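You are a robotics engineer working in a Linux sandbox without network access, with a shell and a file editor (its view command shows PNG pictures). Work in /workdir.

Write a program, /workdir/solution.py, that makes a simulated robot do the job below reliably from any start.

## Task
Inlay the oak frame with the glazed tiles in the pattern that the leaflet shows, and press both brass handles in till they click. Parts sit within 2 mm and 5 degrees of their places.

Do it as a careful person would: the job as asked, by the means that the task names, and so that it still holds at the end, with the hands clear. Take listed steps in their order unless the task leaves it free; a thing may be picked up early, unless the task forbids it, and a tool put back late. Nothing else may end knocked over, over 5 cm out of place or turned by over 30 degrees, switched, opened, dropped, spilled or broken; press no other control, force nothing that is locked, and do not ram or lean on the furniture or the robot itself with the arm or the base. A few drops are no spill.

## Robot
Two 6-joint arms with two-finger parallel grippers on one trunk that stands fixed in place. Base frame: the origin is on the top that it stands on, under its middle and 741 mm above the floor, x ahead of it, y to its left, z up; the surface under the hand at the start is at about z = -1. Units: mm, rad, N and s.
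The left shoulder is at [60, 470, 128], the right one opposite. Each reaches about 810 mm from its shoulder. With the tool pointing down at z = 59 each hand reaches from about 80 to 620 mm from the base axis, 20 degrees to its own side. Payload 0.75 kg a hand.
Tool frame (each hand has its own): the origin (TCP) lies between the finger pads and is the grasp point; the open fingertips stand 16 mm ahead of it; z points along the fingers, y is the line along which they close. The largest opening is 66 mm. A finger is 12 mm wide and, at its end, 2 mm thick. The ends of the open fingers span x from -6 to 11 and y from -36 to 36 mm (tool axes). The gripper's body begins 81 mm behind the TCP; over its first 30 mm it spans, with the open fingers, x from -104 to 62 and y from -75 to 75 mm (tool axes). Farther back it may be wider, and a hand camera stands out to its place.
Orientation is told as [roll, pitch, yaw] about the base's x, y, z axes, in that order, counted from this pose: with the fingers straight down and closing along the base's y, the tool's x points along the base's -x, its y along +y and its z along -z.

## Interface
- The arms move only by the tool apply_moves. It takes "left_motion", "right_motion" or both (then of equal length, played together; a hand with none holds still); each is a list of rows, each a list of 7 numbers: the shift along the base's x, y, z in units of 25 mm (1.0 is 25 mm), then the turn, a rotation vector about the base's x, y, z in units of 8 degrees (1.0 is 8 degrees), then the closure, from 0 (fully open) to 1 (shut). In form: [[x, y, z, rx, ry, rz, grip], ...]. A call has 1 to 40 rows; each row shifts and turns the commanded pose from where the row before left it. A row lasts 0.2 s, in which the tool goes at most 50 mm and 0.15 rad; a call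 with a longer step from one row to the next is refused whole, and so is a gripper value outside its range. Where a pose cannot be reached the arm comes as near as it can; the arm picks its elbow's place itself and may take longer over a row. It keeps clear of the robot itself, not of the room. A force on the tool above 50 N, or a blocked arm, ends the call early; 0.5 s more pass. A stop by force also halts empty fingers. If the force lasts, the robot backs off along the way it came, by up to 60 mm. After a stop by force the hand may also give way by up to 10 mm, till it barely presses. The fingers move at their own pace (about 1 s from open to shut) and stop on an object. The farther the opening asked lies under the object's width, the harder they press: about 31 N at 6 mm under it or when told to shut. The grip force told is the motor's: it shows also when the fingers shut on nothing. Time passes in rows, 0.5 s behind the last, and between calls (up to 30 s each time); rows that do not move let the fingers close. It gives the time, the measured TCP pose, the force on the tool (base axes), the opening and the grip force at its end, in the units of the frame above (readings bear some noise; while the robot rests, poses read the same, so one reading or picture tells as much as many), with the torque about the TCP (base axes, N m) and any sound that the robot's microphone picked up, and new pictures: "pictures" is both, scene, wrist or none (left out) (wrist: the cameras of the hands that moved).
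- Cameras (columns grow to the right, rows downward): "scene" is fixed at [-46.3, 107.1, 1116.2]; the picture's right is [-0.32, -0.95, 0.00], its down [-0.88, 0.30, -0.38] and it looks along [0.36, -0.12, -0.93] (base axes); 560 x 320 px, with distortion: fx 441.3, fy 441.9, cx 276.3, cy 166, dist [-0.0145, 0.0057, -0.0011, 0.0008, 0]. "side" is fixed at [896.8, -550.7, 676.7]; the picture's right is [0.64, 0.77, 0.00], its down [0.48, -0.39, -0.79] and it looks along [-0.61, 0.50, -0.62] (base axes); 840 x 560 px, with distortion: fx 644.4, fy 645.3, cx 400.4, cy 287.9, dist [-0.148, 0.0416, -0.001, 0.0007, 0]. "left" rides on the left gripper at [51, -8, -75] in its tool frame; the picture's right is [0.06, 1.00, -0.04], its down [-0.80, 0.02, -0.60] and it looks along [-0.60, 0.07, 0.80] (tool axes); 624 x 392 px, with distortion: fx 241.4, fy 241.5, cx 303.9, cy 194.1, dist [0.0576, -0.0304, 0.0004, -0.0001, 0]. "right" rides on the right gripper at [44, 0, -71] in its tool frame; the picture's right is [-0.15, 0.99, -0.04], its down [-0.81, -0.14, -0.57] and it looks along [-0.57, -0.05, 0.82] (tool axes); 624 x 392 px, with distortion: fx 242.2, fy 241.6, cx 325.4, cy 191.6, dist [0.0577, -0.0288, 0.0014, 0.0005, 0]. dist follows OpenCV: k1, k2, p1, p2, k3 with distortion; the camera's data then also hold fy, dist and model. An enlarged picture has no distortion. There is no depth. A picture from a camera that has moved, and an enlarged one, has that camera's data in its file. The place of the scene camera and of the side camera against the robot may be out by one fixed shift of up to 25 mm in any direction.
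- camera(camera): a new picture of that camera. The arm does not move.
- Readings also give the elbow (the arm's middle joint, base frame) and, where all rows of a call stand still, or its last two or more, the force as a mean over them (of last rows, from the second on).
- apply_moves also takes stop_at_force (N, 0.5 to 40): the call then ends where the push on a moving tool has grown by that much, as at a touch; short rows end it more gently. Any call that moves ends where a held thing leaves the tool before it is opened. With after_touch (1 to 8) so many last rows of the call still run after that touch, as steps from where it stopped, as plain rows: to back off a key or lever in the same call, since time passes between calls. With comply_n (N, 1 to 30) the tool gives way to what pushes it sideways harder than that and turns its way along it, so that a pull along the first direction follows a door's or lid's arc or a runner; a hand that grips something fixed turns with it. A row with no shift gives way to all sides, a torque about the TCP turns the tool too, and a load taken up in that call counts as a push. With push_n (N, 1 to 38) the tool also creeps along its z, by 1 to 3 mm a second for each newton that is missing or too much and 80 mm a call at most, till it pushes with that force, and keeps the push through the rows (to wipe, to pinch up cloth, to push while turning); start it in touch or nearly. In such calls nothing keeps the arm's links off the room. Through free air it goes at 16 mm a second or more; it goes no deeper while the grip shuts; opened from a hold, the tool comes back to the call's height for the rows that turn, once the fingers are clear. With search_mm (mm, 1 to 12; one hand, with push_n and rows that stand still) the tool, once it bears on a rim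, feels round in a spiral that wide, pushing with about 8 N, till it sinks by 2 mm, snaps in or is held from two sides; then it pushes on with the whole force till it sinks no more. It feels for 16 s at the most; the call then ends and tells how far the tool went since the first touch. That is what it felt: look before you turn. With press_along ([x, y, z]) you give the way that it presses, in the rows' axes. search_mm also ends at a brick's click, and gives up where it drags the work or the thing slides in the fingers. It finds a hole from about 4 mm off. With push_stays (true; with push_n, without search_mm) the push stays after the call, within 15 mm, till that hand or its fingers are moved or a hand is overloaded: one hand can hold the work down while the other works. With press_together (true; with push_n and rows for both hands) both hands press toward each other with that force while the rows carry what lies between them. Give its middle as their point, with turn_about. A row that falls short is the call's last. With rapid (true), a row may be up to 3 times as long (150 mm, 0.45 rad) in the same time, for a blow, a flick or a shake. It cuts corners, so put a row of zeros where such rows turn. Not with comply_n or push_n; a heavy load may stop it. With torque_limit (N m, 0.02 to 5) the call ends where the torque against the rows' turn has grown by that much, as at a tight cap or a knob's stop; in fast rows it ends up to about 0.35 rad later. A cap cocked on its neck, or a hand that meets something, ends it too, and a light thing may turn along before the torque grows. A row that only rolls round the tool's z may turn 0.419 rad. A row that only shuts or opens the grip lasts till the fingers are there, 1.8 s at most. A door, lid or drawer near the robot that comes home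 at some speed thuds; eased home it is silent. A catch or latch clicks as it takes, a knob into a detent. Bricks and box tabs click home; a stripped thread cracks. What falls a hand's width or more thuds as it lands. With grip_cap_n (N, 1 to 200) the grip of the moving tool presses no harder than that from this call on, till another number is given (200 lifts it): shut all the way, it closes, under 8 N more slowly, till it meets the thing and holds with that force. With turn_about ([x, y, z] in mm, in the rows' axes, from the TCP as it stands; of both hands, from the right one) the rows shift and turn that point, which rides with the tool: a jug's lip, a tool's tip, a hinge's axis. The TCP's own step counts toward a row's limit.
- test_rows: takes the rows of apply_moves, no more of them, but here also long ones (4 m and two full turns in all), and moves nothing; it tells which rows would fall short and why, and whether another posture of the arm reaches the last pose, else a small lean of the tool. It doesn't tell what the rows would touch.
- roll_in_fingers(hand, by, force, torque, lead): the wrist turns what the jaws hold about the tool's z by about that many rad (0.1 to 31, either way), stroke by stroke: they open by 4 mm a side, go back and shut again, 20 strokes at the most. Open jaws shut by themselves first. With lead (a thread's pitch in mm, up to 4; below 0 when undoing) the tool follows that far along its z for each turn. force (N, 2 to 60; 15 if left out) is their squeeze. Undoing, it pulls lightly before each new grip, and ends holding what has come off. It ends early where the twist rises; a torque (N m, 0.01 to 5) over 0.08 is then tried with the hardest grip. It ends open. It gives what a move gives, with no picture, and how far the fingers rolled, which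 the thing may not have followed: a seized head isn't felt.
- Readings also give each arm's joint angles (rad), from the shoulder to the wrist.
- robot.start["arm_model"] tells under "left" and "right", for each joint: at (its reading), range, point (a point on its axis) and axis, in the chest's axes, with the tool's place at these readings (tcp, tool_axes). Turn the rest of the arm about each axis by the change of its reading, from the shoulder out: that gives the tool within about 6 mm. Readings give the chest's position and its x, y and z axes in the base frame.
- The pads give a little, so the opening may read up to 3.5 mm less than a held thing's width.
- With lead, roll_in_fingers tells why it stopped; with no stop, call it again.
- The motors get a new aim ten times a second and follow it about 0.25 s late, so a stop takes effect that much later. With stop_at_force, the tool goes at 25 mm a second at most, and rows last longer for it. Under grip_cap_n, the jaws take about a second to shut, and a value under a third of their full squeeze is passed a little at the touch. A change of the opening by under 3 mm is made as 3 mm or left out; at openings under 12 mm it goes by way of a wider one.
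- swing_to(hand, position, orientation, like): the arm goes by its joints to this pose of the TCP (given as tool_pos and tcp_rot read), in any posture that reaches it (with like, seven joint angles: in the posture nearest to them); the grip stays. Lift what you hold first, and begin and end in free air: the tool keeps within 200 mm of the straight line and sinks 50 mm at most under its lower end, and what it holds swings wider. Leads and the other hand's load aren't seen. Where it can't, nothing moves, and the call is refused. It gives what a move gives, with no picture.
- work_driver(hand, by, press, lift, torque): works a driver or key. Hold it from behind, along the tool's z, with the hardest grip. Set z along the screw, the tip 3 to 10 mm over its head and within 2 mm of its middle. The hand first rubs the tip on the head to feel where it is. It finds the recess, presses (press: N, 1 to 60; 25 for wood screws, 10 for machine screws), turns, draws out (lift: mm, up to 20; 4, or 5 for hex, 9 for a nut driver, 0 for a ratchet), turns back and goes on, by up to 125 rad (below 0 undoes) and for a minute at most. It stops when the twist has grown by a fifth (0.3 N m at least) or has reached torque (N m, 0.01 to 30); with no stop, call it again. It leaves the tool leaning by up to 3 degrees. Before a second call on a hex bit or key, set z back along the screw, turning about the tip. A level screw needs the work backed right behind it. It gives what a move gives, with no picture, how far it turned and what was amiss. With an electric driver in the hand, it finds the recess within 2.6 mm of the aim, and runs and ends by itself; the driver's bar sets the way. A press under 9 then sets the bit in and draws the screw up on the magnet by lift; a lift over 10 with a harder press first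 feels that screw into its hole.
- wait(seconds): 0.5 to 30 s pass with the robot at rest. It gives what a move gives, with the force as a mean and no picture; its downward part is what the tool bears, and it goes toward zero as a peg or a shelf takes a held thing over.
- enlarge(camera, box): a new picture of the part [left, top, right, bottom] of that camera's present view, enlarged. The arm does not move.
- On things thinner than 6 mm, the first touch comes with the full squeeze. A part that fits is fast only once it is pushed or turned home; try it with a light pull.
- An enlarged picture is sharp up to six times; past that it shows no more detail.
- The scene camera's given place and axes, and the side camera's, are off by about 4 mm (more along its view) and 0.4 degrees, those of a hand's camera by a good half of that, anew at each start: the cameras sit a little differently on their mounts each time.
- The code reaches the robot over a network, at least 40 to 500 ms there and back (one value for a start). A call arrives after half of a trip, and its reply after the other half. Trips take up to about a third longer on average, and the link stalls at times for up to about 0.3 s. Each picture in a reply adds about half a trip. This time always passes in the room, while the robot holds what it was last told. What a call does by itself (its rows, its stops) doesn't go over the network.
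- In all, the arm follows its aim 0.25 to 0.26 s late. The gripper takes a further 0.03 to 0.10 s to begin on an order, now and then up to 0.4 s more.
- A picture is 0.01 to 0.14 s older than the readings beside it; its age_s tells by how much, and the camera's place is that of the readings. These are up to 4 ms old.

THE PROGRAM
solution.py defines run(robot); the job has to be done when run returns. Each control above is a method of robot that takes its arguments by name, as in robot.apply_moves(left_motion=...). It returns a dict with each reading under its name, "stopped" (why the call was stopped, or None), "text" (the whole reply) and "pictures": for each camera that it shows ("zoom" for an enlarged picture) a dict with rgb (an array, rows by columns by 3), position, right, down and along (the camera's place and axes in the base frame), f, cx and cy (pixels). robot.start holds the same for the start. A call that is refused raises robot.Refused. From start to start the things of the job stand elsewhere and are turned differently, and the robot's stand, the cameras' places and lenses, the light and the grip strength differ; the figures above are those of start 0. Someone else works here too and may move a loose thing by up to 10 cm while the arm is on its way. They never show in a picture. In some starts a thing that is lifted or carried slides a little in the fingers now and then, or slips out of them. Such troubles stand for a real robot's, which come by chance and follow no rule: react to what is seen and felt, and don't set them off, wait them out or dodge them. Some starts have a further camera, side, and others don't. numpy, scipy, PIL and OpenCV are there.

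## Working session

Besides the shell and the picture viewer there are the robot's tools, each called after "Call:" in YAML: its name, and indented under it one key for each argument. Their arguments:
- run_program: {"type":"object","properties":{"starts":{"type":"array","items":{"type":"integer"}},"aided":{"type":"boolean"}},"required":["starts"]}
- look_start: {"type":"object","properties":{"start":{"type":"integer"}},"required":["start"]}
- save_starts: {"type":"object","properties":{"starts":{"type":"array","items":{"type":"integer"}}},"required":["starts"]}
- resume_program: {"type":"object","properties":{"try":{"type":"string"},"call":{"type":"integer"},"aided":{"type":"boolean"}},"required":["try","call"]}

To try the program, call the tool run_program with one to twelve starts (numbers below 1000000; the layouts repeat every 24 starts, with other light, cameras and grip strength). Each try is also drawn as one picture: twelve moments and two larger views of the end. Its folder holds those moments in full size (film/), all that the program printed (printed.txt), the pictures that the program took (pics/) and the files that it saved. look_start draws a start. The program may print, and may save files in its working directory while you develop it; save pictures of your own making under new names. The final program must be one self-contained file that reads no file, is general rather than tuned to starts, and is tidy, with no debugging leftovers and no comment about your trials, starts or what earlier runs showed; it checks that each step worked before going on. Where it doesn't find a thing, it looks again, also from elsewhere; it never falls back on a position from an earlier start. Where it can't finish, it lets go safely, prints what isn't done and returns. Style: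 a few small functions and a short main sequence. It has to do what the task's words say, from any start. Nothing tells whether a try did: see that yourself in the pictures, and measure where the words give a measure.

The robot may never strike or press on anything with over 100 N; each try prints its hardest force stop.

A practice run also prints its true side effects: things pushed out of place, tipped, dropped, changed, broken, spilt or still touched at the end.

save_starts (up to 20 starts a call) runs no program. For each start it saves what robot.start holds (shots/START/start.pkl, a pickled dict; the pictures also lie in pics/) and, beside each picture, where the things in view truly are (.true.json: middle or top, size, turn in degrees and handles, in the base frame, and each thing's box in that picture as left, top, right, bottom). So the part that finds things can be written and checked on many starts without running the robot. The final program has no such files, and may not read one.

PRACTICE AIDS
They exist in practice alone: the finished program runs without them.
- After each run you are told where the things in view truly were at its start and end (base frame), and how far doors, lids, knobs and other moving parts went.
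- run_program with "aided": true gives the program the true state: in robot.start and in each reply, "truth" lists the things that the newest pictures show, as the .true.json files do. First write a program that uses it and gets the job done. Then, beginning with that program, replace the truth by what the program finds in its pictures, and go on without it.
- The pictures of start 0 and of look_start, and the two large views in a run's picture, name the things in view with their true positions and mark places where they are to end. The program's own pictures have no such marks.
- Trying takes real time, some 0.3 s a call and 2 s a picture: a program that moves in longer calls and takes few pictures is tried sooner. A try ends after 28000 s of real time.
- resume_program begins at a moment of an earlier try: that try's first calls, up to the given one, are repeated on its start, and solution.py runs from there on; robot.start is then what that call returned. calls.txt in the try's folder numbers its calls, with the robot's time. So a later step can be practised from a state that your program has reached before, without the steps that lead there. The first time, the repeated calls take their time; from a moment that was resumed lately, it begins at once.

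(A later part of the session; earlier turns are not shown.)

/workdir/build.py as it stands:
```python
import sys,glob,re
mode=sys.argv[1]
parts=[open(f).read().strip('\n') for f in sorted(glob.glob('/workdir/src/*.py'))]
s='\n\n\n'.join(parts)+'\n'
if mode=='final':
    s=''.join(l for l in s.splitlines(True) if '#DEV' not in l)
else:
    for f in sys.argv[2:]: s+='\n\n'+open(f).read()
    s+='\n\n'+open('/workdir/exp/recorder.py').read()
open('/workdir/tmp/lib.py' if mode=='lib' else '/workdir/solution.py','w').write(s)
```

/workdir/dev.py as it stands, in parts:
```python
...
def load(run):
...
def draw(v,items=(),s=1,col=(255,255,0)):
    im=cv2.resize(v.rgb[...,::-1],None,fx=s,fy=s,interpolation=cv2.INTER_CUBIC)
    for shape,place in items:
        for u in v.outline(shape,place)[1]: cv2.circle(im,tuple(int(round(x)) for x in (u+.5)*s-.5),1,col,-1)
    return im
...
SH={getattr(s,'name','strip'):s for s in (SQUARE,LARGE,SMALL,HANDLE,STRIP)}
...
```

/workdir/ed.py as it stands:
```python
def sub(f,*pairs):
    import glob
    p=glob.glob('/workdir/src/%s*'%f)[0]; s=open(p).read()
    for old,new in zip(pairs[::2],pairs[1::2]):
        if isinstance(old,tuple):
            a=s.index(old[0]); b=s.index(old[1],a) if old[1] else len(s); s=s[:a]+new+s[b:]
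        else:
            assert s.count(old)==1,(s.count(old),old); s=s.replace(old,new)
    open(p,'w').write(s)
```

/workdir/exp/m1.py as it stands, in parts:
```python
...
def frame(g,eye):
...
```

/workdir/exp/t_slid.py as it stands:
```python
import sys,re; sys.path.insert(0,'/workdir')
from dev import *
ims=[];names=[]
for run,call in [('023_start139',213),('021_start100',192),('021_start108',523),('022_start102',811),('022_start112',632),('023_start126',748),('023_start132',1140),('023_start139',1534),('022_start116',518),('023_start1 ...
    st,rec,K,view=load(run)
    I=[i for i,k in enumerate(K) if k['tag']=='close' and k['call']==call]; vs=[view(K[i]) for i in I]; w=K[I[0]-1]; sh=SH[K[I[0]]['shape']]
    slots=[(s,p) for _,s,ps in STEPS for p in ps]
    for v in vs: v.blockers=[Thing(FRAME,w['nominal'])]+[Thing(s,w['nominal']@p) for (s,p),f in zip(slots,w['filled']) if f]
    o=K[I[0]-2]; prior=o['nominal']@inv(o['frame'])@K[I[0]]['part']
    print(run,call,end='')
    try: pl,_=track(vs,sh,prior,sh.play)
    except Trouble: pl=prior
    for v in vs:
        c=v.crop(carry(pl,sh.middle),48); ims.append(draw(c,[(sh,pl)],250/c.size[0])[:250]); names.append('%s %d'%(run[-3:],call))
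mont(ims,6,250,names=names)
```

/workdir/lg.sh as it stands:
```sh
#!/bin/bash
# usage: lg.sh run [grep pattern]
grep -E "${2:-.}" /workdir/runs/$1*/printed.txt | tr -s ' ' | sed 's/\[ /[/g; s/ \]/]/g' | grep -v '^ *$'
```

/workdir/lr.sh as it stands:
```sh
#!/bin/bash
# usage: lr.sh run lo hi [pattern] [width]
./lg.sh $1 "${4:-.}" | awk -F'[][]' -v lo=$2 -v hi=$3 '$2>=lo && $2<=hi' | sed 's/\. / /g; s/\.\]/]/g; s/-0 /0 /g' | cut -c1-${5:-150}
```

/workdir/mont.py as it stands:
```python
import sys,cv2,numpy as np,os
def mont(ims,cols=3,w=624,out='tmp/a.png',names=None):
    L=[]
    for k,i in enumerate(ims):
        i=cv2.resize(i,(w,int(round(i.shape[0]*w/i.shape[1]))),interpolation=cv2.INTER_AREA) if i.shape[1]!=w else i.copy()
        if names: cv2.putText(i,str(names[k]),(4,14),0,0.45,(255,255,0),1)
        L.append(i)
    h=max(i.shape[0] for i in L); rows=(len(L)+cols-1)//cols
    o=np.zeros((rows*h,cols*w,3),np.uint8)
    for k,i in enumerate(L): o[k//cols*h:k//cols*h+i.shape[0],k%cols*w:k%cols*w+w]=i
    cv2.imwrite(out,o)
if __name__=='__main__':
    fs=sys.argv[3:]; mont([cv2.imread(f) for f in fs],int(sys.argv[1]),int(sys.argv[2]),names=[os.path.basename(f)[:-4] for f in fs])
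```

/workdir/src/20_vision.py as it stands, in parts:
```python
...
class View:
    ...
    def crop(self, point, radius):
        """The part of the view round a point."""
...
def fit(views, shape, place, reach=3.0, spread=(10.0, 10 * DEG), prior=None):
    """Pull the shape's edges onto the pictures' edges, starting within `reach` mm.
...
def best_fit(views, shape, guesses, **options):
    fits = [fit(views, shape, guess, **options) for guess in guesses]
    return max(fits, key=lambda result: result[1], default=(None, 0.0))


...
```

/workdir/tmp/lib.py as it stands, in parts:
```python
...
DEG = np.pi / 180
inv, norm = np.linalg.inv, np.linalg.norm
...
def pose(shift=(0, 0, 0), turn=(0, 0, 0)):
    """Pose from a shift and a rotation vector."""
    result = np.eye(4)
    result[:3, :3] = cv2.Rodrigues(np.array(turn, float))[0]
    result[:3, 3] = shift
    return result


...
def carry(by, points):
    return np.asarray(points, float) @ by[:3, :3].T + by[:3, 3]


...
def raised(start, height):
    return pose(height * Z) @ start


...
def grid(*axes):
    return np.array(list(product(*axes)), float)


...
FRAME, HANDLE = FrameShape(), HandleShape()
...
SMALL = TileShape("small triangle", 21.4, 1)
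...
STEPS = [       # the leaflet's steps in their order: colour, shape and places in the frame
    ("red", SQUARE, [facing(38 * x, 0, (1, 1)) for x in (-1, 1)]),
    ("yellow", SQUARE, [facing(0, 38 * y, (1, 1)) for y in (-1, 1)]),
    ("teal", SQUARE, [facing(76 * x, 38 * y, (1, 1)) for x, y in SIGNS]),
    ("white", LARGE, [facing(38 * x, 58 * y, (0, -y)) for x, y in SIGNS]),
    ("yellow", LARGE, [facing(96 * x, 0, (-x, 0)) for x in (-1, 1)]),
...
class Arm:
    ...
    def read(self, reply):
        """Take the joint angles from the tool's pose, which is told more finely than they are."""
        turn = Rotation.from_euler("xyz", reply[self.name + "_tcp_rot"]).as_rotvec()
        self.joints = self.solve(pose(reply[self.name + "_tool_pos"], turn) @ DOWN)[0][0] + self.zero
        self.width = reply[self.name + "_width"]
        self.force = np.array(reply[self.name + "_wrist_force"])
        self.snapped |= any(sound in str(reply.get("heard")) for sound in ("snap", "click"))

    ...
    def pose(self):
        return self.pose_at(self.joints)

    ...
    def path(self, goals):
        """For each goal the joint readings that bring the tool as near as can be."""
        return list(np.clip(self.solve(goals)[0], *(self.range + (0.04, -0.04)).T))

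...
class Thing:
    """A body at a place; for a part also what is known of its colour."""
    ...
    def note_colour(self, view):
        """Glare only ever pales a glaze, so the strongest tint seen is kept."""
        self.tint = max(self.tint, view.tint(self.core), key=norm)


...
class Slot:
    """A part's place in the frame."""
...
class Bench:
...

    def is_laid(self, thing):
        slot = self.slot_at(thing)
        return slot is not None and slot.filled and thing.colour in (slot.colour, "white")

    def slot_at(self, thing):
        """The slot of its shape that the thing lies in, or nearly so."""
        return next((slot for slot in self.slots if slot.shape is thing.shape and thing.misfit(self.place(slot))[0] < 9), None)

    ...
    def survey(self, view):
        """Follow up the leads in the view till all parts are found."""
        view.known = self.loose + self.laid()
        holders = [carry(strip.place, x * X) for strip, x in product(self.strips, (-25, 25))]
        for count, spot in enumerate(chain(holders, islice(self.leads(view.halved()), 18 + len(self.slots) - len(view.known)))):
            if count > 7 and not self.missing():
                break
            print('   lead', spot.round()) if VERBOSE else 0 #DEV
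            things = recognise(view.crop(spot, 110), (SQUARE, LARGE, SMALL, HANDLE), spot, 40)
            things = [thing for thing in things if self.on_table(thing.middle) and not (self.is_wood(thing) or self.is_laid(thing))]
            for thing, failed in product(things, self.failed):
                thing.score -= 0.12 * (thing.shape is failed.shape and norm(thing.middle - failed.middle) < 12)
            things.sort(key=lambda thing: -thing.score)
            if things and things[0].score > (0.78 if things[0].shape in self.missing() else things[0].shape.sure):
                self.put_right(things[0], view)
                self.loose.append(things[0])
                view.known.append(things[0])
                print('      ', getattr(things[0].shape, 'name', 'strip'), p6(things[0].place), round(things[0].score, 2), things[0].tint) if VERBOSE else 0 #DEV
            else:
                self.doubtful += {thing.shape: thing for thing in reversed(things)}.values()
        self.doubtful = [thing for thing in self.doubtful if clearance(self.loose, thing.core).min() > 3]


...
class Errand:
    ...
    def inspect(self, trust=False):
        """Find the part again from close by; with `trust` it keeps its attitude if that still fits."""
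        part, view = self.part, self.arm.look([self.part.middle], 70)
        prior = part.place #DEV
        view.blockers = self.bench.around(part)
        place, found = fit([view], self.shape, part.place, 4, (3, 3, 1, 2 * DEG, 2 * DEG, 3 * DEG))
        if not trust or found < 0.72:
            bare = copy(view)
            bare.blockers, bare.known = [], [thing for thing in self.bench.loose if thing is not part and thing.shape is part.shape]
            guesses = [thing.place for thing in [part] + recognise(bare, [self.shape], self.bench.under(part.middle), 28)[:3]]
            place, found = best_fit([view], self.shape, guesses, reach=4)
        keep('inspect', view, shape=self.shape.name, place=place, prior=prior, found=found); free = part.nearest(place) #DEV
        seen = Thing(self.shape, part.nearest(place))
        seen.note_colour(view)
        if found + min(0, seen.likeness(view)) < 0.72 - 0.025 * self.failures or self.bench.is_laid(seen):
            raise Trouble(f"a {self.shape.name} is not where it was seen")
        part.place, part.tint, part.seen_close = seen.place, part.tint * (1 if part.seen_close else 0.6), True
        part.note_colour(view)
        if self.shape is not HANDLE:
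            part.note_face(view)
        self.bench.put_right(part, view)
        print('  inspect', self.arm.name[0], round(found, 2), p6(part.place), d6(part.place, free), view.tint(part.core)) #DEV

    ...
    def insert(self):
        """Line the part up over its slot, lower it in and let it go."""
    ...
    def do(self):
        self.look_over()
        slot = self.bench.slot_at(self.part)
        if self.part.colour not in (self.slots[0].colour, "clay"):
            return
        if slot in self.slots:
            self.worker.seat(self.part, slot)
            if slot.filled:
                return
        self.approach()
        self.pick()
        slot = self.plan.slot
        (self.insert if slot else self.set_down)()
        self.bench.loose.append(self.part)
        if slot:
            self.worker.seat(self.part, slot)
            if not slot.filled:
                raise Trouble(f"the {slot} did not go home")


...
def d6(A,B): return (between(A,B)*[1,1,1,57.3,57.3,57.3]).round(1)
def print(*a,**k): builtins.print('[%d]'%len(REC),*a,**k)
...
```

View /workdir/tmp/a.png

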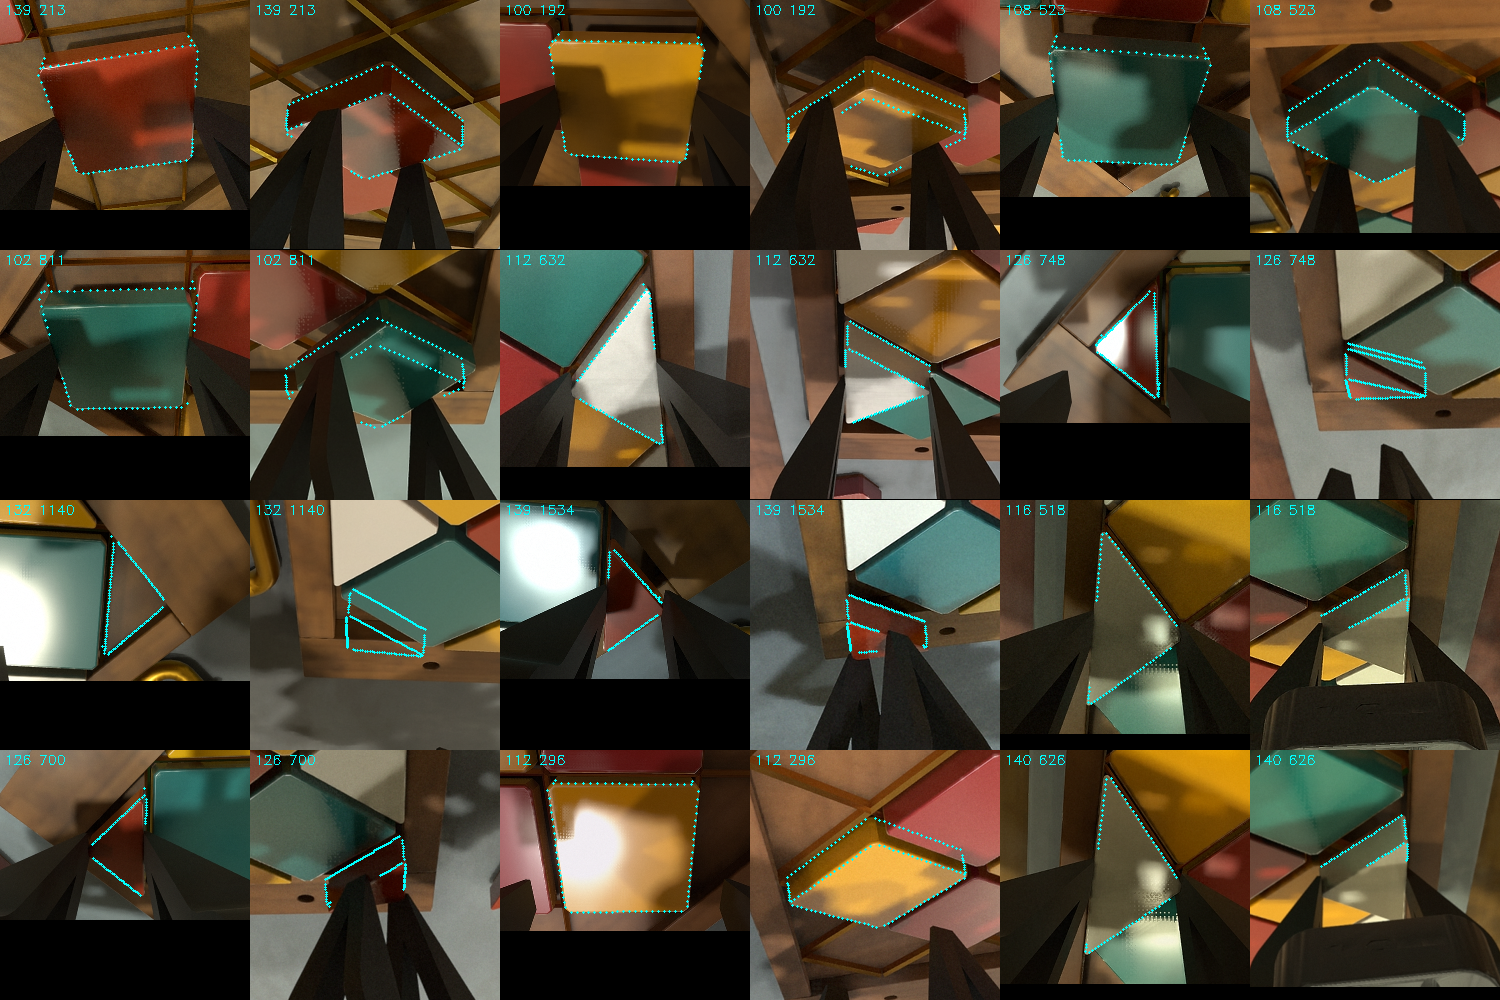

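```bash
cd /workdir && python3 - <<'E'
from ed import sub
sub('20', ('    if max(found, better) < 0.75','    print(\'      track'), '''    if max(found, better) < 0.75:
        guesses = [free] + [raised(place, -drop) for drop in (2, 4, 6, 8)]
        if shape is HANDLE:
            guesses += [place @ pose(spot, turn) @ pose(-spot)
                        for spot, turn in product(grid((-35, 35), [0], [14]), 10 * DEG * np.array([X, -X, Z, -Z]))]
        free, better = best_fit(views, shape, guesses, reach=6 if shape is HANDLE else 3, spread=(5, 10 * DEG))
''')
E
OMP_NUM_THREADS=1 python3 exp/t_slid.py; ./lr.sh 023_start132 1080 1160 'NEXT|plan|TROUBLE|gripped|inspect|lowered|SEAT|again|measure|slid' 170; grep -n "def tint" -A14 src/20_vision.py
```

```text
023_start139 213      track 0.22 0.87 [ 0.7  0.8 -6.4 -1.3  1.3  0.4]
021_start100 192      track 0.57 0.5 [-1.5  0.3 -6.   3.1  1.4  0.9]
021_start108 523      track 0.39 0.98 [-0.1 -0.  -5.   4.3  3.7 -0.5]
022_start102 811      track 0.38 0.49 [-2.1  1.1 -1.  -0.   4.   1.2]
022_start112 632      track 0.85 0.59 [ 0.4 -0.   0.3  4.6  2.2  3.1]
023_start126 748      track 0.25 0.73 [-1.8 -0.7 -4.1  1.4  1.9 -2.8]
023_start132 1140      track 0.22 0.54 [ 0.1 -1.5 -5.7 -4.8  3.   0.1]
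023_start139 1534      track 0.52 0.82 [ 1.3 -2.4 -5.3 -4.3  3.6  0.4]
022_start116 518      track 0.64 0.63 [-0.  -0.1 -0.1  0.3 -0.1 -0.6]
023_start126 700      track 0.66 0.83 [ 0.2  0.4 -1.2 -0.4  2.3 -0.4]
022_start112 296      track 0.81 0.81 [ 0.1  0.2 -0.2  0.8 -0.3 -0.3]
023_start140 626      track 0.46 0.73 [ 0.2 -0.5 -2.3  0.9  1.2 -0.4]
[1129] NEXT red small triangle [354.1 147.9 13.8 0 0 -44.6] [0.27 0.38]
[1134] inspect l 0.96 [354.8 149.3 20.3 -0.5 0.5 -44.7] [0 0 0 0 0 0] [0.2 0.27]
[1140] SEAT red small triangle at [104 -66] 6.49 7.6 [-6.2 1.9 7.2 0.1 1 0.1] F0.97 [-1.1 0.4 -0.2]|F0.99 [-2.2 -0.4 0.1]
[1147] slide [3.82 -1.18 0] [358.8 144.4 48.6 0 0 -29.8] [0.8 -0.1 1.9]
[1148] slid [3 -0.7 -1.3 0.1 0.3 -0.1] [-4.3 4.8 -0.2]
[1155] Trying again: the small triangle was lost from sight
[1155] TROUBLE the small triangle was lost from sight ['seat', 'track']
95:    def tint(self, points):
96-        """The colour where these points have least glare, as logs of red over green and green over blue."""
97-        tints = sorted([np.zeros(2), *-np.diff(self.tones_at(points))[self.sample(self.clear, self.pixels(points)) > 0]], key=norm)
98-        return np.median(tints[len(tints) * 2 // 3:], axis=0)
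99-
100-    def outline(self, shape, place):
101-        """The shape's edges in this view: points, pixels, normals, and pixels of a second edge close by."""
102-        edges = shape.edges(carry(inv(place), self.camera[:3, 3]))
103-        points = carry(place, edges[:, :3])
104-        pixels = self.pixels(points)
105-        along = unit(self.pixels(points + 0.1 * edges[:, 3:6] @ place[:3, :3].T) - pixels)
106-        seconds = self.pixels(points + np.outer(edges[:, 6:].sum(1), place[:3, 2]))
107-        seen = self.sample(self.clear, pixels) > 0
108-        for thing in self.blockers:
109-            back = inv(thing.place)
```

```bash
cd /workdir && sed -n 1,99p src/20_vision.py; cat runs/02[123]_*/printed.txt | grep CHECK | sed -E 's/.*\] ([0-9.]+) \[.*\] \[.*/\1/' | sort -n | awk '{a[NR]=$1} END{print NR; for(i=1;i<=25;i++) printf "%s ",a[i]; print ""}'; cat exp/t_check.py
```

```text
# ---------------------------------------------------------------- fitting shapes to pictures

WAYS = 12       # edge directions told apart in the rough search
SALIENT = 0.2   # how much a tile stands out from its surroundings, as a rule at the least


def camera_pose(picture):
    axes = np.array([picture["right"], picture["down"], picture["along"]]).T
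    return pose(picture["position"], Rotation.from_matrix(axes).as_rotvec())


def toned(colours):
    """The colours weighted so that hue counts more than shade."""
    return colours - 0.45 * colours.mean(-1, keepdims=True)


def gradients(tones):
    """The products xx, yy and xy of a picture's slopes."""
    dx, dy = (cv2.Sobel(tones, cv2.CV_32F, *order) / 8 for order in ((1, 0), (0, 1)))
    return np.array([(dx * dx).sum(2), (dy * dy).sum(2), (dx * dy).sum(2)])


class View:
    """An undistorted picture, where it was taken from, and which pixels are of use."""

    def __init__(self, picture, camera):
        self.rgb, self.camera = picture["rgb"], camera
        self.f, self.centre = picture["f"], np.array([picture["cx"], picture["cy"]]) - 0.5
        self.size = np.array(self.rgb.shape[1::-1])
        self.values = cv2.GaussianBlur((np.uint16(self.rgb) + 20) * 200, (0, 0), 0.8)
        self.clear = np.zeros(self.rgb.shape[:2], np.uint8)
        self.clear[3:-3, 3:-3] = 1
        self.blockers = []              # things that may stand in front of what is fitted
        self.known = []                 # things that a search is to pass over

    def pixels(self, points):
        local = carry(inv(self.camera), points)
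        return self.centre + self.f * local[..., :2] / np.maximum(local[..., 2:], 1)

    def ground(self, pixels, height):
        """Where the pixels' rays meet the level plane at this height."""
        flat = (np.atleast_2d(pixels) - self.centre) / self.f
        rays = np.c_[flat, np.ones(len(flat))] @ self.camera[:3, :3].T
        eye = self.camera[:3, 3]
        return eye + rays * (height - eye[2]) / np.minimum(rays[:, 2:], -1e-3)

    def crop(self, point, radius):
        """The part of the view round a point."""
        pixels = self.pixels(point + radius * grid((-1, 1), (-1, 1), [0]) @ self.camera[:3, :3].T)
        left, top = np.clip(pixels.min(0), 0, self.size - 20).astype(int)
        right, bottom = np.clip(pixels.max(0), (left + 20, top + 20), self.size).astype(int)
        cx, cy = self.centre + 0.5 - (left, top)
        part = View({"rgb": self.rgb[top:bottom, left:right], "f": self.f, "cx": cx, "cy": cy}, self.camera)
        part.clear &= self.clear[top:bottom, left:right]
        part.known = self.known
        return part

    def halved(self):
        cx, cy = (self.centre + 0.5) / 2
        rgb, clear = (cv2.resize(image, None, fx=0.5, fy=0.5) for image in (self.rgb, self.clear))
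        small = View({"rgb": rgb, "f": self.f / 2, "cx": cx, "cy": cy}, self.camera)
        small.clear, small.known = clear, self.known
        return small

    def cover(self, pieces, margin=0):
        """Mask of the convex hulls of these sets of points, widened by so many pixels."""
        mask = np.zeros_like(self.clear)
        for points in pieces:
            cv2.fillConvexPoly(mask, cv2.convexHull(np.int32(self.pixels(points).clip(-9999, 9999).round())), 1)
        return cv2.dilate(mask, np.ones((2 * margin + 1,) * 2))

    def unknown(self):
        """Mask of the clear pixels that no known thing accounts for; on a tile's top there may be something new."""
        bodies = self.cover(carry(thing.place, piece) for thing in self.known for piece in thing.shape.pieces)
        tops = self.cover(thing.core for thing in self.known if thing.shape is not HANDLE)
        return self.clear & ~cv2.dilate(bodies & ~tops, np.ones((7, 7)))

    def sample(self, image, pixels):
        columns, rows = np.clip(pixels, 0, self.size - 1).astype(int).T
        return image[rows, columns]

    def tones_at(self, points):
        return toned(np.log(self.sample(self.values, self.pixels(points))))

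    def change(self, other, points):
        """How much the tone at each point differs from that in the other view."""
        return norm(self.tones_at(points) - other.tones_at(points), axis=1)

    def salience(self, points):
        """How much the tone at each point stands out from those round it, other than by lying in the shade."""
        tones = self.tones_at(points)
        gaps = (tones - self.tones_at(points + shift) for shift in ring(0 * Z, 44, 12)[:, :3])
        return np.sort([norm(np.diff(gap), axis=1) + 1.3 * gap.mean(1).clip(0) for gap in gaps], axis=0)[2]

    def tint(self, points):
        """The colour where these points have least glare, as logs of red over green and green over blue."""
        tints = sorted([np.zeros(2), *-np.diff(self.tones_at(points))[self.sample(self.clear, self.pixels(points)) > 0]], key=norm)
        return np.median(tints[len(tints) * 2 // 3:], axis=0)

1076
0.02 0.37 0.48 0.52 0.67 0.67 0.68 0.69 0.7 0.7 0.71 0.71 0.72 0.72 0.72 0.72 0.72 0.73 0.73 0.73 0.73 0.73 0.73 0.73 0.73 
import sys; sys.path.insert(0,"/workdir")
from dev import *
run,call=sys.argv[1],int(sys.argv[2])
st,rec,K,view=load(run); slots=[Slot(c,s,p) for c,s,ps in STEPS for p in ps]; ims=[]
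for k in [k for k in K if k['tag']=='wide' and k['call']<=call][-2:]:
    v=view(k); fr=k['nominal']; v.blockers=[Thing(s.shape,fr@s.place) for s,f in zip(slots,k['filled']) if f]
    a,fa=fit([v],FRAME,fr,4,(1.0,.2*DEG)); b,fb=fit([v],FRAME,fr,9,(2.0,.2*DEG))
    print(run,k['call'],'%.2f'%fa,d6(fr,a),'| %.2f'%fb,d6(fr,b))
    ims.append(draw(v,[(FRAME,a)],750/v.size[0]))
mont(ims,2,750)
```

```bash
cd /workdir && cat > exp/t_check2.py <<'E'
import sys,re; sys.path.insert(0,"/workdir")
from dev import *
slots=[Slot(c,s,p) for c,s,ps in STEPS for p in ps]; n=0; T={}
for d in sorted(glob.glob('/workdir/runs/02[123]_*')):
    if not os.path.exists(d+'/rec.pkl'): continue
    run=d[14:]; calls=sorted({int(c) for c in re.findall(r'\[(\d+)\] +CHECK',open(d+'/printed.txt').read())})[-1:]
    if not calls: continue
    st,rec,K,view=load(run)
    for call in calls:
        ks=[k for k in K if k['tag']=='wide' and k['call']<=call][-2:]; vs=[view(k) for k in ks]; fr=ks[0]['nominal']
        for v,k in zip(vs,ks): v.camera=fr@inv(k['frame'])@v.camera
        for s,f in zip(slots,ks[0]['filled']):
            t=Thing(s.shape,fr@s.place)
            if s.shape is HANDLE: continue
            for v in vs: t.note_colour(v)
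            n+=1; T.setdefault(s.colour,[]).append(t.tint)
            if t.colour!=s.colour or not f: print(run,call,s,f,t.colour,t.tint)
print(n)
for c in T: print(c,np.quantile(T[c],[0,.02,.5,.98,1],axis=0).T.round(2).tolist())
E
OMP_NUM_THREADS=1 python3 exp/t_check2.py
```

```text
021_start100 1242 teal square at [-76. -38.] True white [0.15 0.55]
021_start100 1242 teal square at [76. 38.] True white [0.15 0.45]
021_start100 1242 white large triangle at [-38. -58.] True yellow [0.27 0.62]
021_start100 1242 white large triangle at [-38.  58.] True yellow [0.3  0.78]
021_start100 1242 white large triangle at [ 38. -58.] True yellow [0.26 0.68]
021_start100 1242 white large triangle at [38. 58.] True yellow [0.25 0.61]
021_start101 1348 white large triangle at [-38. -58.] True yellow [0.24 0.68]
021_start101 1348 white large triangle at [-38.  58.] True yellow [0.24 0.63]
021_start101 1348 white large triangle at [ 38. -58.] True yellow [0.27 0.69]
021_start101 1348 white large triangle at [38. 58.] True yellow [0.27 0.69]
021_start106 1274 teal square at [-76. -38.] True yellow [0.1  0.71]
021_start106 1274 white large triangle at [-38. -58.] True yellow [0.19 0.71]
021_start106 1274 white large triangle at [-38.  58.] True yellow [0.2  0.74]
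021_start106 1274 white large triangle at [ 38. -58.] True yellow [0.16 0.73]
021_start106 1274 white large triangle at [38. 58.] True yellow [0.15 0.69]
021_start108 1514 teal square at [ 76. -38.] True white [-0.    0.46]
021_start108 1514 white large triangle at [-38. -58.] True yellow [0.2  0.67]
021_start108 1514 white large triangle at [-38.  58.] True yellow [0.25 0.8 ]
021_start108 1514 white large triangle at [ 38. -58.] True yellow [0.22 0.62]
021_start108 1514 white large triangle at [38. 58.] True yellow [0.2 0.6]
021_start116 1807 white large triangle at [-38. -58.] True yellow [0.2  0.73]
021_start116 1807 white large triangle at [-38.  58.] True yellow [0.22 0.77]
021_start116 1807 white large triangle at [ 38. -58.] True yellow [0.21 0.7 ]
021_start116 1807 white large triangle at [38. 58.] True yellow [0.18 0.58]
021_start116 1807 red small triangle at [104. -66.] False yellow [0.24 0.6 ]
021_start119 1252 teal square at [ 76. -38.] True white [0.12 0.51]
021_start119 1252 white large triangle at [-38. -58.] True yellow [0.15 0.68]
021_start119 1252 white large triangle at [-38.  58.] True yellow [0.16 0.69]
021_start119 1252 white large triangle at [ 38. -58.] True yellow [0.11 0.55]
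021_start98 1215 teal square at [76. 38.] True yellow [0.15 0.74]
021_start98 1215 white large triangle at [-38. -58.] True yellow [0.25 0.77]
021_start98 1215 white large triangle at [-38.  58.] True yellow [0.27 0.87]
021_start98 1215 white large triangle at [ 38. -58.] True yellow [0.2  0.65]
021_start98 1215 white large triangle at [38. 58.] True yellow [0.18 0.59]
022_start101 1298 teal square at [-76. -38.] True white [0.03 0.38]
022_start101 1298 teal square at [76. 38.] True white [0.23 0.54]
022_start101 1298 white large triangle at [-38. -58.] True yellow [0.24 0.69]
022_start101 1298 white large triangle at [-38.  58.] True yellow [0.25 0.72]
022_start101 1298 white large triangle at [ 38. -58.] True yellow [0.27 0.74]
022_start101 1298 white large triangle at [38. 58.] True yellow [0.25 0.59]
022_start102 2318 white large triangle at [-38. -58.] True yellow [0.15 0.66]
022_start102 2318 white large triangle at [-38.  58.] True yellow [0.19 0.81]
022_start102 2318 white large triangle at [ 38. -58.] True yellow [0.21 0.68]
022_start102 2318 white large triangle at [38. 58.] True yellow [0.18 0.57]
022_start103 1306 white large triangle at [-38. -58.] True yellow [0.24 0.63]
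022_start103 1306 white large triangle at [-38.  58.] True yellow [0.26 0.78]
022_start103 1306 white large triangle at [ 38. -58.] True yellow [0.26 0.67]
022_start107 1368 teal square at [76. 38.] True white [0.15 0.46]
022_start107 1368 white large triangle at [-38.  58.] True yellow [0.17 0.59]
022_start108 1597 teal square at [ 76. -38.] True white [-0.03  0.45]
022_start108 1597 white large triangle at [-38. -58.] True yellow [0.18 0.7 ]
022_start108 1597 white large triangle at [-38.  58.] True yellow [0.23 0.84]
022_start108 1597 white large triangle at [ 38. -58.] True yellow [0.24 0.61]
022_start108 1597 white large triangle at [38. 58.] True yellow [0.22 0.58]
022_start110 1850 red square at [38.  0.] True clay [0.32 0.59]
022_start110 1850 teal square at [-76. -38.] True yellow [0.02 0.58]
022_start110 1850 teal square at [-76.  38.] True yellow [0.13 0.7 ]
022_start110 1850 white large triangle at [-38. -58.] True yellow [0.1  0.72]
022_start110 1850 white large triangle at [-38.  58.] True yellow [0.12 0.85]
022_start110 1850 white large triangle at [ 38. -58.] True yellow [0.12 0.78]
022_start110 1850 white large triangle at [38. 58.] True yellow [0.09 0.64]
022_start110 1850 red small triangle at [104. -66.] True clay [0.53 0.5 ]
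022_start111 1130 white large triangle at [-38. -58.] True yellow [0.19 0.56]
022_start111 1130 white large triangle at [-38.  58.] True yellow [0.23 0.61]
022_start112 1271 teal square at [-76.  38.] True yellow [0.22 0.56]
022_start112 1271 teal square at [ 76. -38.] True yellow [0.23 0.56]
022_start112 1271 white large triangle at [-38. -58.] True yellow [0.25 0.59]
022_start112 1271 white large triangle at [-38.  58.] True yellow [0.3  0.67]
022_start113 1386 teal square at [ 76. -38.] True yellow [0.14 0.69]
022_start113 1386 white large triangle at [-38. -58.] True yellow [0.22 0.62]
022_start113 1386 white large triangle at [-38.  58.] True yellow [0.24 0.63]
022_start116 1431 teal square at [ 76. -38.] True yellow [0.12 0.91]
022_start116 1431 white large triangle at [-38. -58.] True yellow [0.2  0.75]
022_start116 1431 white large triangle at [-38.  58.] True yellow [0.23 0.8 ]
022_start116 1431 white large triangle at [ 38. -58.] True yellow [0.21 0.69]
022_start116 1431 white large triangle at [38. 58.] True yellow [0.2  0.65]
022_start116 1431 red small triangle at [104. -66.] True clay [0.53 0.52]
023_start117 1340 white large triangle at [-38. -58.] True yellow [0.17 0.59]
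023_start117 1340 white large triangle at [-38.  58.] True yellow [0.2  0.62]
023_start118 1882 teal square at [-76. -38.] True yellow [0.06 0.56]
023_start118 1882 white large triangle at [-38. -58.] True yellow [0.27 0.68]
023_start118 1882 white large triangle at [-38.  58.] True yellow [0.27 0.69]
023_start118 1882 white large triangle at [ 38. -58.] True yellow [0.2  0.59]
023_start118 1882 white large triangle at [38. 58.] True yellow [0.21 0.65]
023_start123 1256 teal square at [76. 38.] True white [0.07 0.39]
023_start123 1256 white large triangle at [-38.  58.] True yellow [0.27 0.55]
023_start126 1114 white large triangle at [-38. -58.] True yellow [0.19 0.73]
023_start126 1114 white large triangle at [-38.  58.] True yellow [0.23 0.85]
023_start126 1114 white large triangle at [ 38. -58.] True yellow [0.16 0.66]
023_start132 1948 white large triangle at [-38. -58.] True yellow [0.21 0.67]
023_start132 1948 white large triangle at [-38.  58.] True yellow [0.23 0.76]
023_start134 1217 teal square at [ 76. -38.] True yellow [0.19 0.69]
023_start134 1217 white large triangle at [-38. -58.] True yellow [0.2  0.66]
023_start134 1217 white large triangle at [-38.  58.] True yellow [0.24 0.77]
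023_start134 1217 white large triangle at [ 38. -58.] True yellow [0.18 0.59]
023_start139 2002 teal square at [ 76. -38.] True yellow [-0.03  0.64]
023_start139 2002 white large triangle at [-38. -58.] True yellow [0.12 0.73]
023_start139 2002 white large triangle at [-38.  58.] True yellow [0.15 0.85]
023_start139 2002 white large triangle at [38. 58.] True yellow [0.11 0.59]
023_start140 1636 white large triangle at [-38. -58.] True yellow [0.23 0.81]
023_start140 1636 white large triangle at [-38.  58.] True yellow [0.27 0.9 ]
023_start140 1636 white large triangle at [ 38. -58.] True yellow [0.24 0.78]
023_start140 1636 white large triangle at [38. 58.] True yellow [0.23 0.76]
023_start140 1636 red small triangle at [104. -66.] False clay [0.33 0.49]
023_start143 1353 teal square at [ 76. -38.] True white [0.22 0.54]
486
red [[0.24, 0.48, 0.71, 1.0, 1.04], [-0.04, 0.02, 0.35, 0.63, 0.68]]
yellow [[0.12, 0.14, 0.28, 0.38, 0.4], [0.67, 0.74, 1.07, 1.57, 2.23]]
teal [[-0.65, -0.63, -0.4, 0.22, 0.23], [0.01, 0.02, 0.14, 0.71, 0.91]]
white [[0.08, 0.1, 0.21, 0.27, 0.3], [0.39, 0.42, 0.64, 0.85, 0.9]]
```

```bash
cd /workdir && python3 - <<'E'
from ed import sub
sub('50', ('    def is_laid','    def slot_at'), '''    def is_inlay(self, thing):
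        """Whether the thing is only a part that is laid already, or a bare corner of the frame."""
        slot = self.slot_at(thing)
        if slot and slot.filled:
            return thing.colour in (slot.colour, "white")
        return bool(slot) and thing.shape is SMALL and thing.colour != slot.colour

''', 'self.is_laid(thing)', 'self.is_inlay(thing)')
sub('80', 'self.bench.is_laid(seen)', 'self.bench.is_inlay(seen)', '        if slot in self.slots:\n', '        if slot in self.slots and self.part.colour == slot.colour:\n')
E
grep -n is_laid -r src exp/*.py; cat > exp/t_slid2.py <<'E'
import sys,re; sys.path.insert(0,'/workdir')
from dev import *
ims=[];names=[]
for run,call in [('021_start100',192),('022_start102',811)]:
    st,rec,K,view=load(run)
    I=[i for i,k in enumerate(K) if k['tag']=='close' and k['call']==call]; vs=[view(K[i]) for i in I]; w=K[I[0]-1]; sh=SH[K[I[0]]['shape']]
    slots=[(s,p) for _,s,ps in STEPS for p in ps]
    for v in vs: v.blockers=[Thing(FRAME,w['nominal'])]+[Thing(s,w['nominal']@p) for (s,p),f in zip(slots,w['filled']) if f]
    o=K[I[0]-2]; prior=o['nominal']@inv(o['frame'])@K[I[0]]['part']
    print(d6(o['nominal'],o['frame']),d6(w['nominal'],w['frame']))
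    for d in range(0,12,2):
        pl,f=fit(vs,sh,raised(prior,-d),3,(5,10*DEG)); print(d,round(f,2),d6(prior,pl),[round(fit([v],sh,pl,3,(5,10*DEG))[1],2) for v in vs])
    for v in vs:
        c=v.crop(carry(pl,sh.middle),48); ims.append(draw(c,[],400/c.size[0])[:400]); names.append('%s %d'%(run[-3:],call))
    v=view(w); ims.append(draw(v,[(FRAME,w['frame'])],600/v.size[0])); names.append('')
mont(ims,3,500,names=names)
E
OMP_NUM_THREADS=1 python3 exp/t_slid2.py
```

```text
[-0.  -0.4  0.2 -0.1 -0.1  0. ] [-1.2 -2.7 -3.9  0.4  0.1  0.1]
0 0.49 [ 0.5  0.3 -0.7 -0.9 -0.5  0.3] [np.float64(0.98), np.float64(0.6)]
2 0.48 [ 0.5  1.7 -3.3  0.3 -1.   0.2] [np.float64(0.98), np.float64(0.98)]
4 0.46 [ 0.6  1.7 -3.3  0.4 -1.   0.2] [np.float64(0.98), np.float64(0.98)]
6 0.47 [ 0.3 -2.3 -5.2 -1.  -0.5 -0.2] [np.float64(0.54), np.float64(0.98)]
8 0.5 [-1.4  0.3 -6.2  3.1  1.4  1. ] [np.float64(0.64), np.float64(0.98)]
10 0.35 [-1.5  0.1 -9.3 -1.9  0.8 -0.1] [np.float64(0.31), np.float64(0.32)]
[-0.3 -0.5 -0.3 -0.   0.   0. ] [-1.8  1.  -0.3  0.1  0.1 -0.2]
0 0.49 [-1.4  0.5 -1.6  0.9  4.8  1.9] [np.float64(0.89), np.float64(0.4)]
2 0.49 [-2.   1.1 -1.6 -0.   4.   1.1] [np.float64(0.84), np.float64(0.42)]
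4 0.42 [-0.3  0.9 -3.7 -2.9  0.2 -0.6] [np.float64(0.65), np.float64(0.26)]
6 0.42 [ 0.4  1.2 -4.7 -1.2 -0.1  0.1] [np.float64(0.65), np.float64(0.43)]
8 0.43 [ 3.   3.9 -9.8  5.4 -3.2  0.6] [np.float64(0.68), np.float64(0.47)]
10 0.39 [  3.9   2.  -10.   -0.8  -6.3   5.5] [np.float64(0.76), np.float64(0.54)]
```

View /workdir/tmp/a.png

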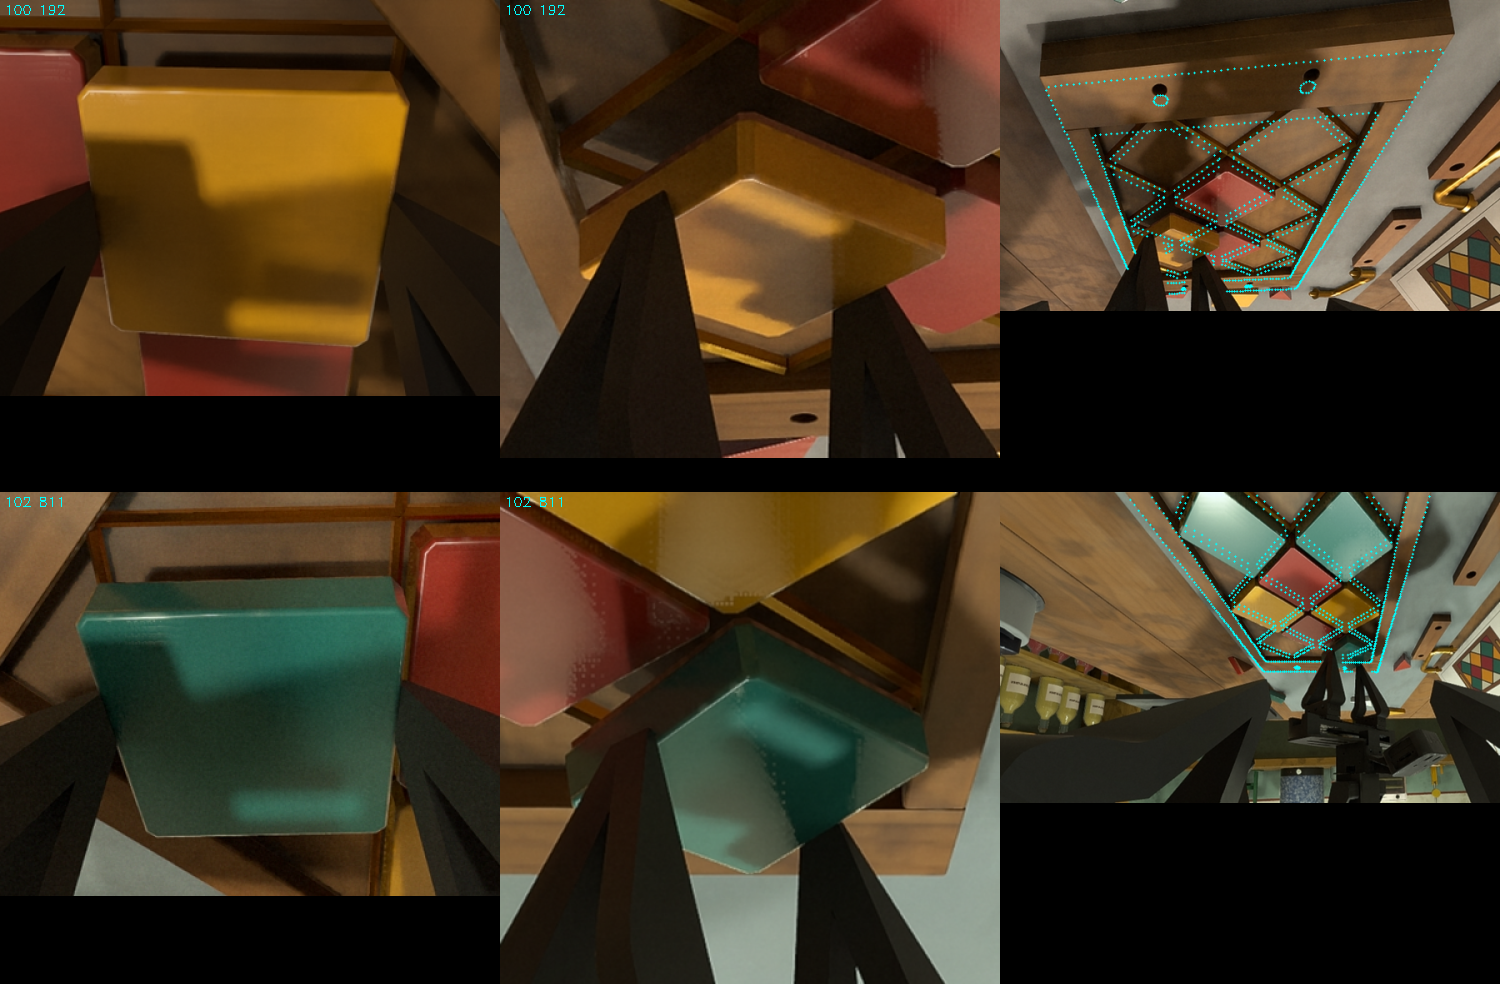

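```bash
cd /workdir && python3 - <<'E'
from ed import sub
sub('20', ('    if max(found, better) < 0.75','    print(\'      track'), '''    if max(found, better) < 0.75:
        slid = [pose(shift) @ place for shift in grid((-5, 0, 5), (-5, 0, 5), (0, -4, -8))]
        swung = [place @ pose(spot, turn) @ pose(-spot)
                 for spot, turn in product(grid((-35, 35), [0], [14]), 10 * DEG * np.array([X, -X, Z, -Z]))]
        guesses, reach = (swung, 6) if shape is HANDLE else (slid, 3)
        free, better = best_fit(views, shape, [free] + guesses, reach=reach, spread=(5, 10 * DEG))
''')
E
time OMP_NUM_THREADS=1 python3 exp/t_slid.py
```

```text
023_start139 213      track 0.22 0.87 [ 0.7  0.8 -6.4 -1.3  1.3  0.4]
021_start100 192      track 0.57 0.55 [ 0.9  1.9 -3.2  0.9 -1.8 -0.1]
021_start108 523      track 0.39 0.98 [-0.1 -0.  -5.   4.3  3.7 -0.5]
022_start102 811      track 0.38 0.93 [ 1.5  2.6 -4.5 -4.2  6.6  0.9]
022_start112 632      track 0.85 0.59 [ 0.4 -0.   0.3  4.6  2.2  3.1]
023_start126 748      track 0.25 0.96 [-4.7 -3.9 -7.5 -0.   1.1 -0.6]
023_start132 1140      track 0.22 0.54 [ 0.1 -1.5 -5.7 -4.8  3.   0.1]
023_start139 1534      track 0.52 0.84 [ 1.4 -2.4 -5.3 -4.2  3.4  0.3]
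022_start116 518      track 0.64 0.78 [-0.9  3.2 -2.7 -0.9 -0.9 -0.1]
023_start126 700      track 0.66 0.83 [ 0.2  0.4 -1.2 -0.4  2.3 -0.4]
022_start112 296      track 0.81 0.81 [ 0.1  0.2 -0.2  0.8 -0.3 -0.3]
023_start140 626      track 0.46 0.95 [ 0.9  1.6  4.8 -5.8 -3.8 -0.1]
real	0m13.536s
user	0m13.100s
sys	0m0.235s
```

View /workdir/tmp/a.png

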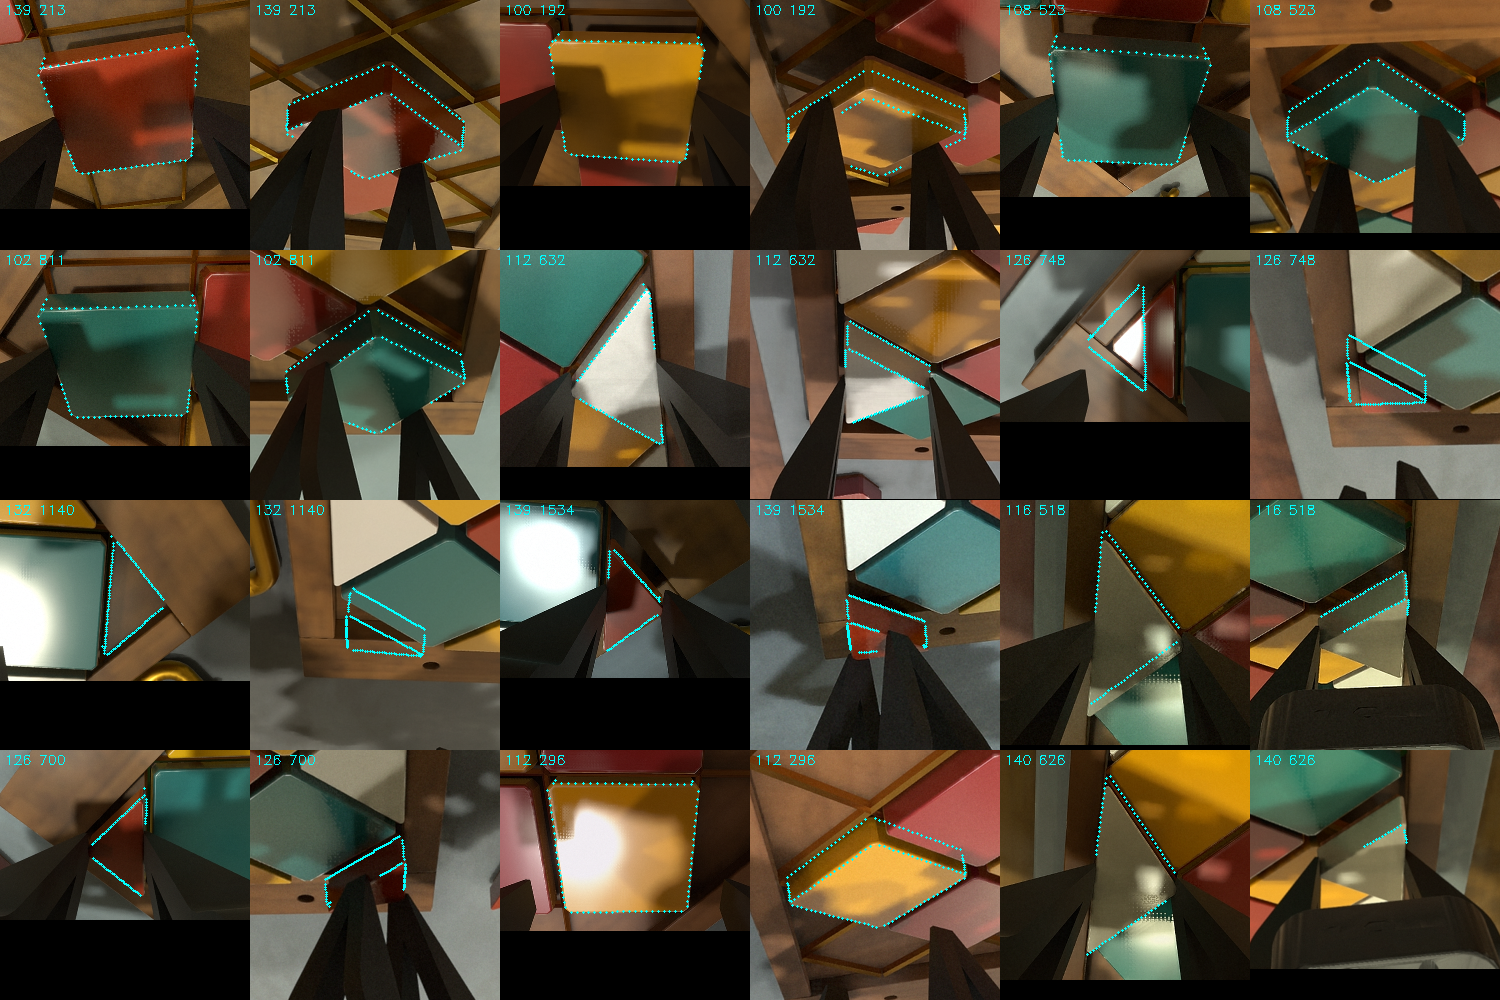

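```bash
cd /workdir && ./lr.sh 023_start140 605 650 'gripped|lowered|SEAT|again|measure|track' 150;  ./lr.sh 022_start116 500 550 'gripped|lowered|SEAT|again|measure|track' 150
```

```text
[611] track 0.98 0.98 [-0.1 0 1 0.4 -0.4 0]
[611] again [0.3 -0.4 -0.3 0 0 -0]
[615] gripped [0.21 0.34 -0.03] 31.5 32.4 [-0.2 1.2 0.6]
[617] track 0.98 0.97 [0 0.1 0.1 0.5 -0.5 0.1]
[617] again [0.3 -0.4 0.1 0 0 -0.1]
[626] track 0.48 0.73 [0.2 -0.5 -2.3 0.6 1 -0.3]
[626] measure [2 -1.5 15.9 0.4 0.9 -0.4] held [-0.8 0.3 2 0.9 0.6 0.5] F0.99 [-1.3 0.6 -0.2]|F0.98 [0.2 -1.2 -0.3]
[633] track 0.77 0.77 [0 0.1 0.1 0.3 -0.1 0.1]
[633] measure [0.1 1 17.9 0.4 -0.1 0.3] held [0.3 -0.2 -0.5 0 0 0] F0.97 [-1 0.1 -0.7]|F0.99 [0.2 -1.2 -0.3]
[639] track 0.83 0.98 [-0.1 0.1 0.2 0.6 0.7 0.2]
[639] measure [1 0.2 10.8 -0.1 0.1 0.2] held [0.5 -0.3 -0.8 0 0 -0] F0.98 [-1.1 -0.1 -0.5]|F0.99 [0.2 -1.2 -0.3]
[641] lowered [0.55 0.44] [0.3 0.4 7.6 -0.2 0.2 0.1] [2.4 -7.1 -0.1]
[647] track 0.99 0.99 [0 0 0 0.1 -0.1 -0]
[647] SEAT white large triangle at [-38 58] 0.43 0.8 [0.4 0 0.4 0.7 -0.1 -0] F0.97 [-0.9 0.2 -0.4]|F0.98 [0.3 -1.2 -0.3]
[504] track 0.98 0.98 [-0.1 0 1 0.1 -0.5 -0]
[504] again [-0.2 0.3 -0.4 0 0 0]
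[507] gripped [-0.48 -0.19 -0.52] 31.3 32.4 [-0.6 0.3 3.5]
[509] track 0.98 0.98 [-0.1 -0.3 0.2 -1.2 1 -0.3]
[509] again [-0.4 -0.6 -0.2 0 0 -0.1]
[518] track 0.56 0.65 [0.1 0 -0.1 0.2 -0.1 -0.5]
[518] measure [2.4 0.8 15.5 0.1 0.5 -0.1] held [-0.3 0.4 1.1 0 0 0.1] F0.99 [-1.4 0 -0.8]|F0.99 [-0.1 -1 -0.9]
[524] track 0.56 0.65 [0.1 0.2 -0.1 0.6 0.1 -0.7]
[524] measure [-0.3 0.7 16 0.3 0.5 0.1] held [-0.4 0.3 1 0 0.1 0.1] F0.99 [-1.2 0 -0.7]|F0.98 [-0.1 -1 -0.9]
[539] track 0.61 0.72 [0.1 0.2 0 0.6 0.4 -0.6]
[539] measure [0.4 0.1 12.2 -0.1 0.1 -0.2] held [-0.4 0.3 1.1 0 0 0.1] F0.99 [-1.4 -0.2 -0.5]|F0.99 [-0.1 -1 -0.8]
[541] lowered [0.47 0.6] [0 0.4 9 0.1 -0.2 0.2] [-3 8.9 -1.1]
[547] track 0.99 0.99 [0 0 0 0 0 -0]
[547] SEAT white large triangle at [-38 58] 0.92 0.6 [0.9 0 0.4 0.4 0 -0] F0.99 [-1.3 0.6 -0.6]|F0.97 [-0.1 -1 -0.8]
```

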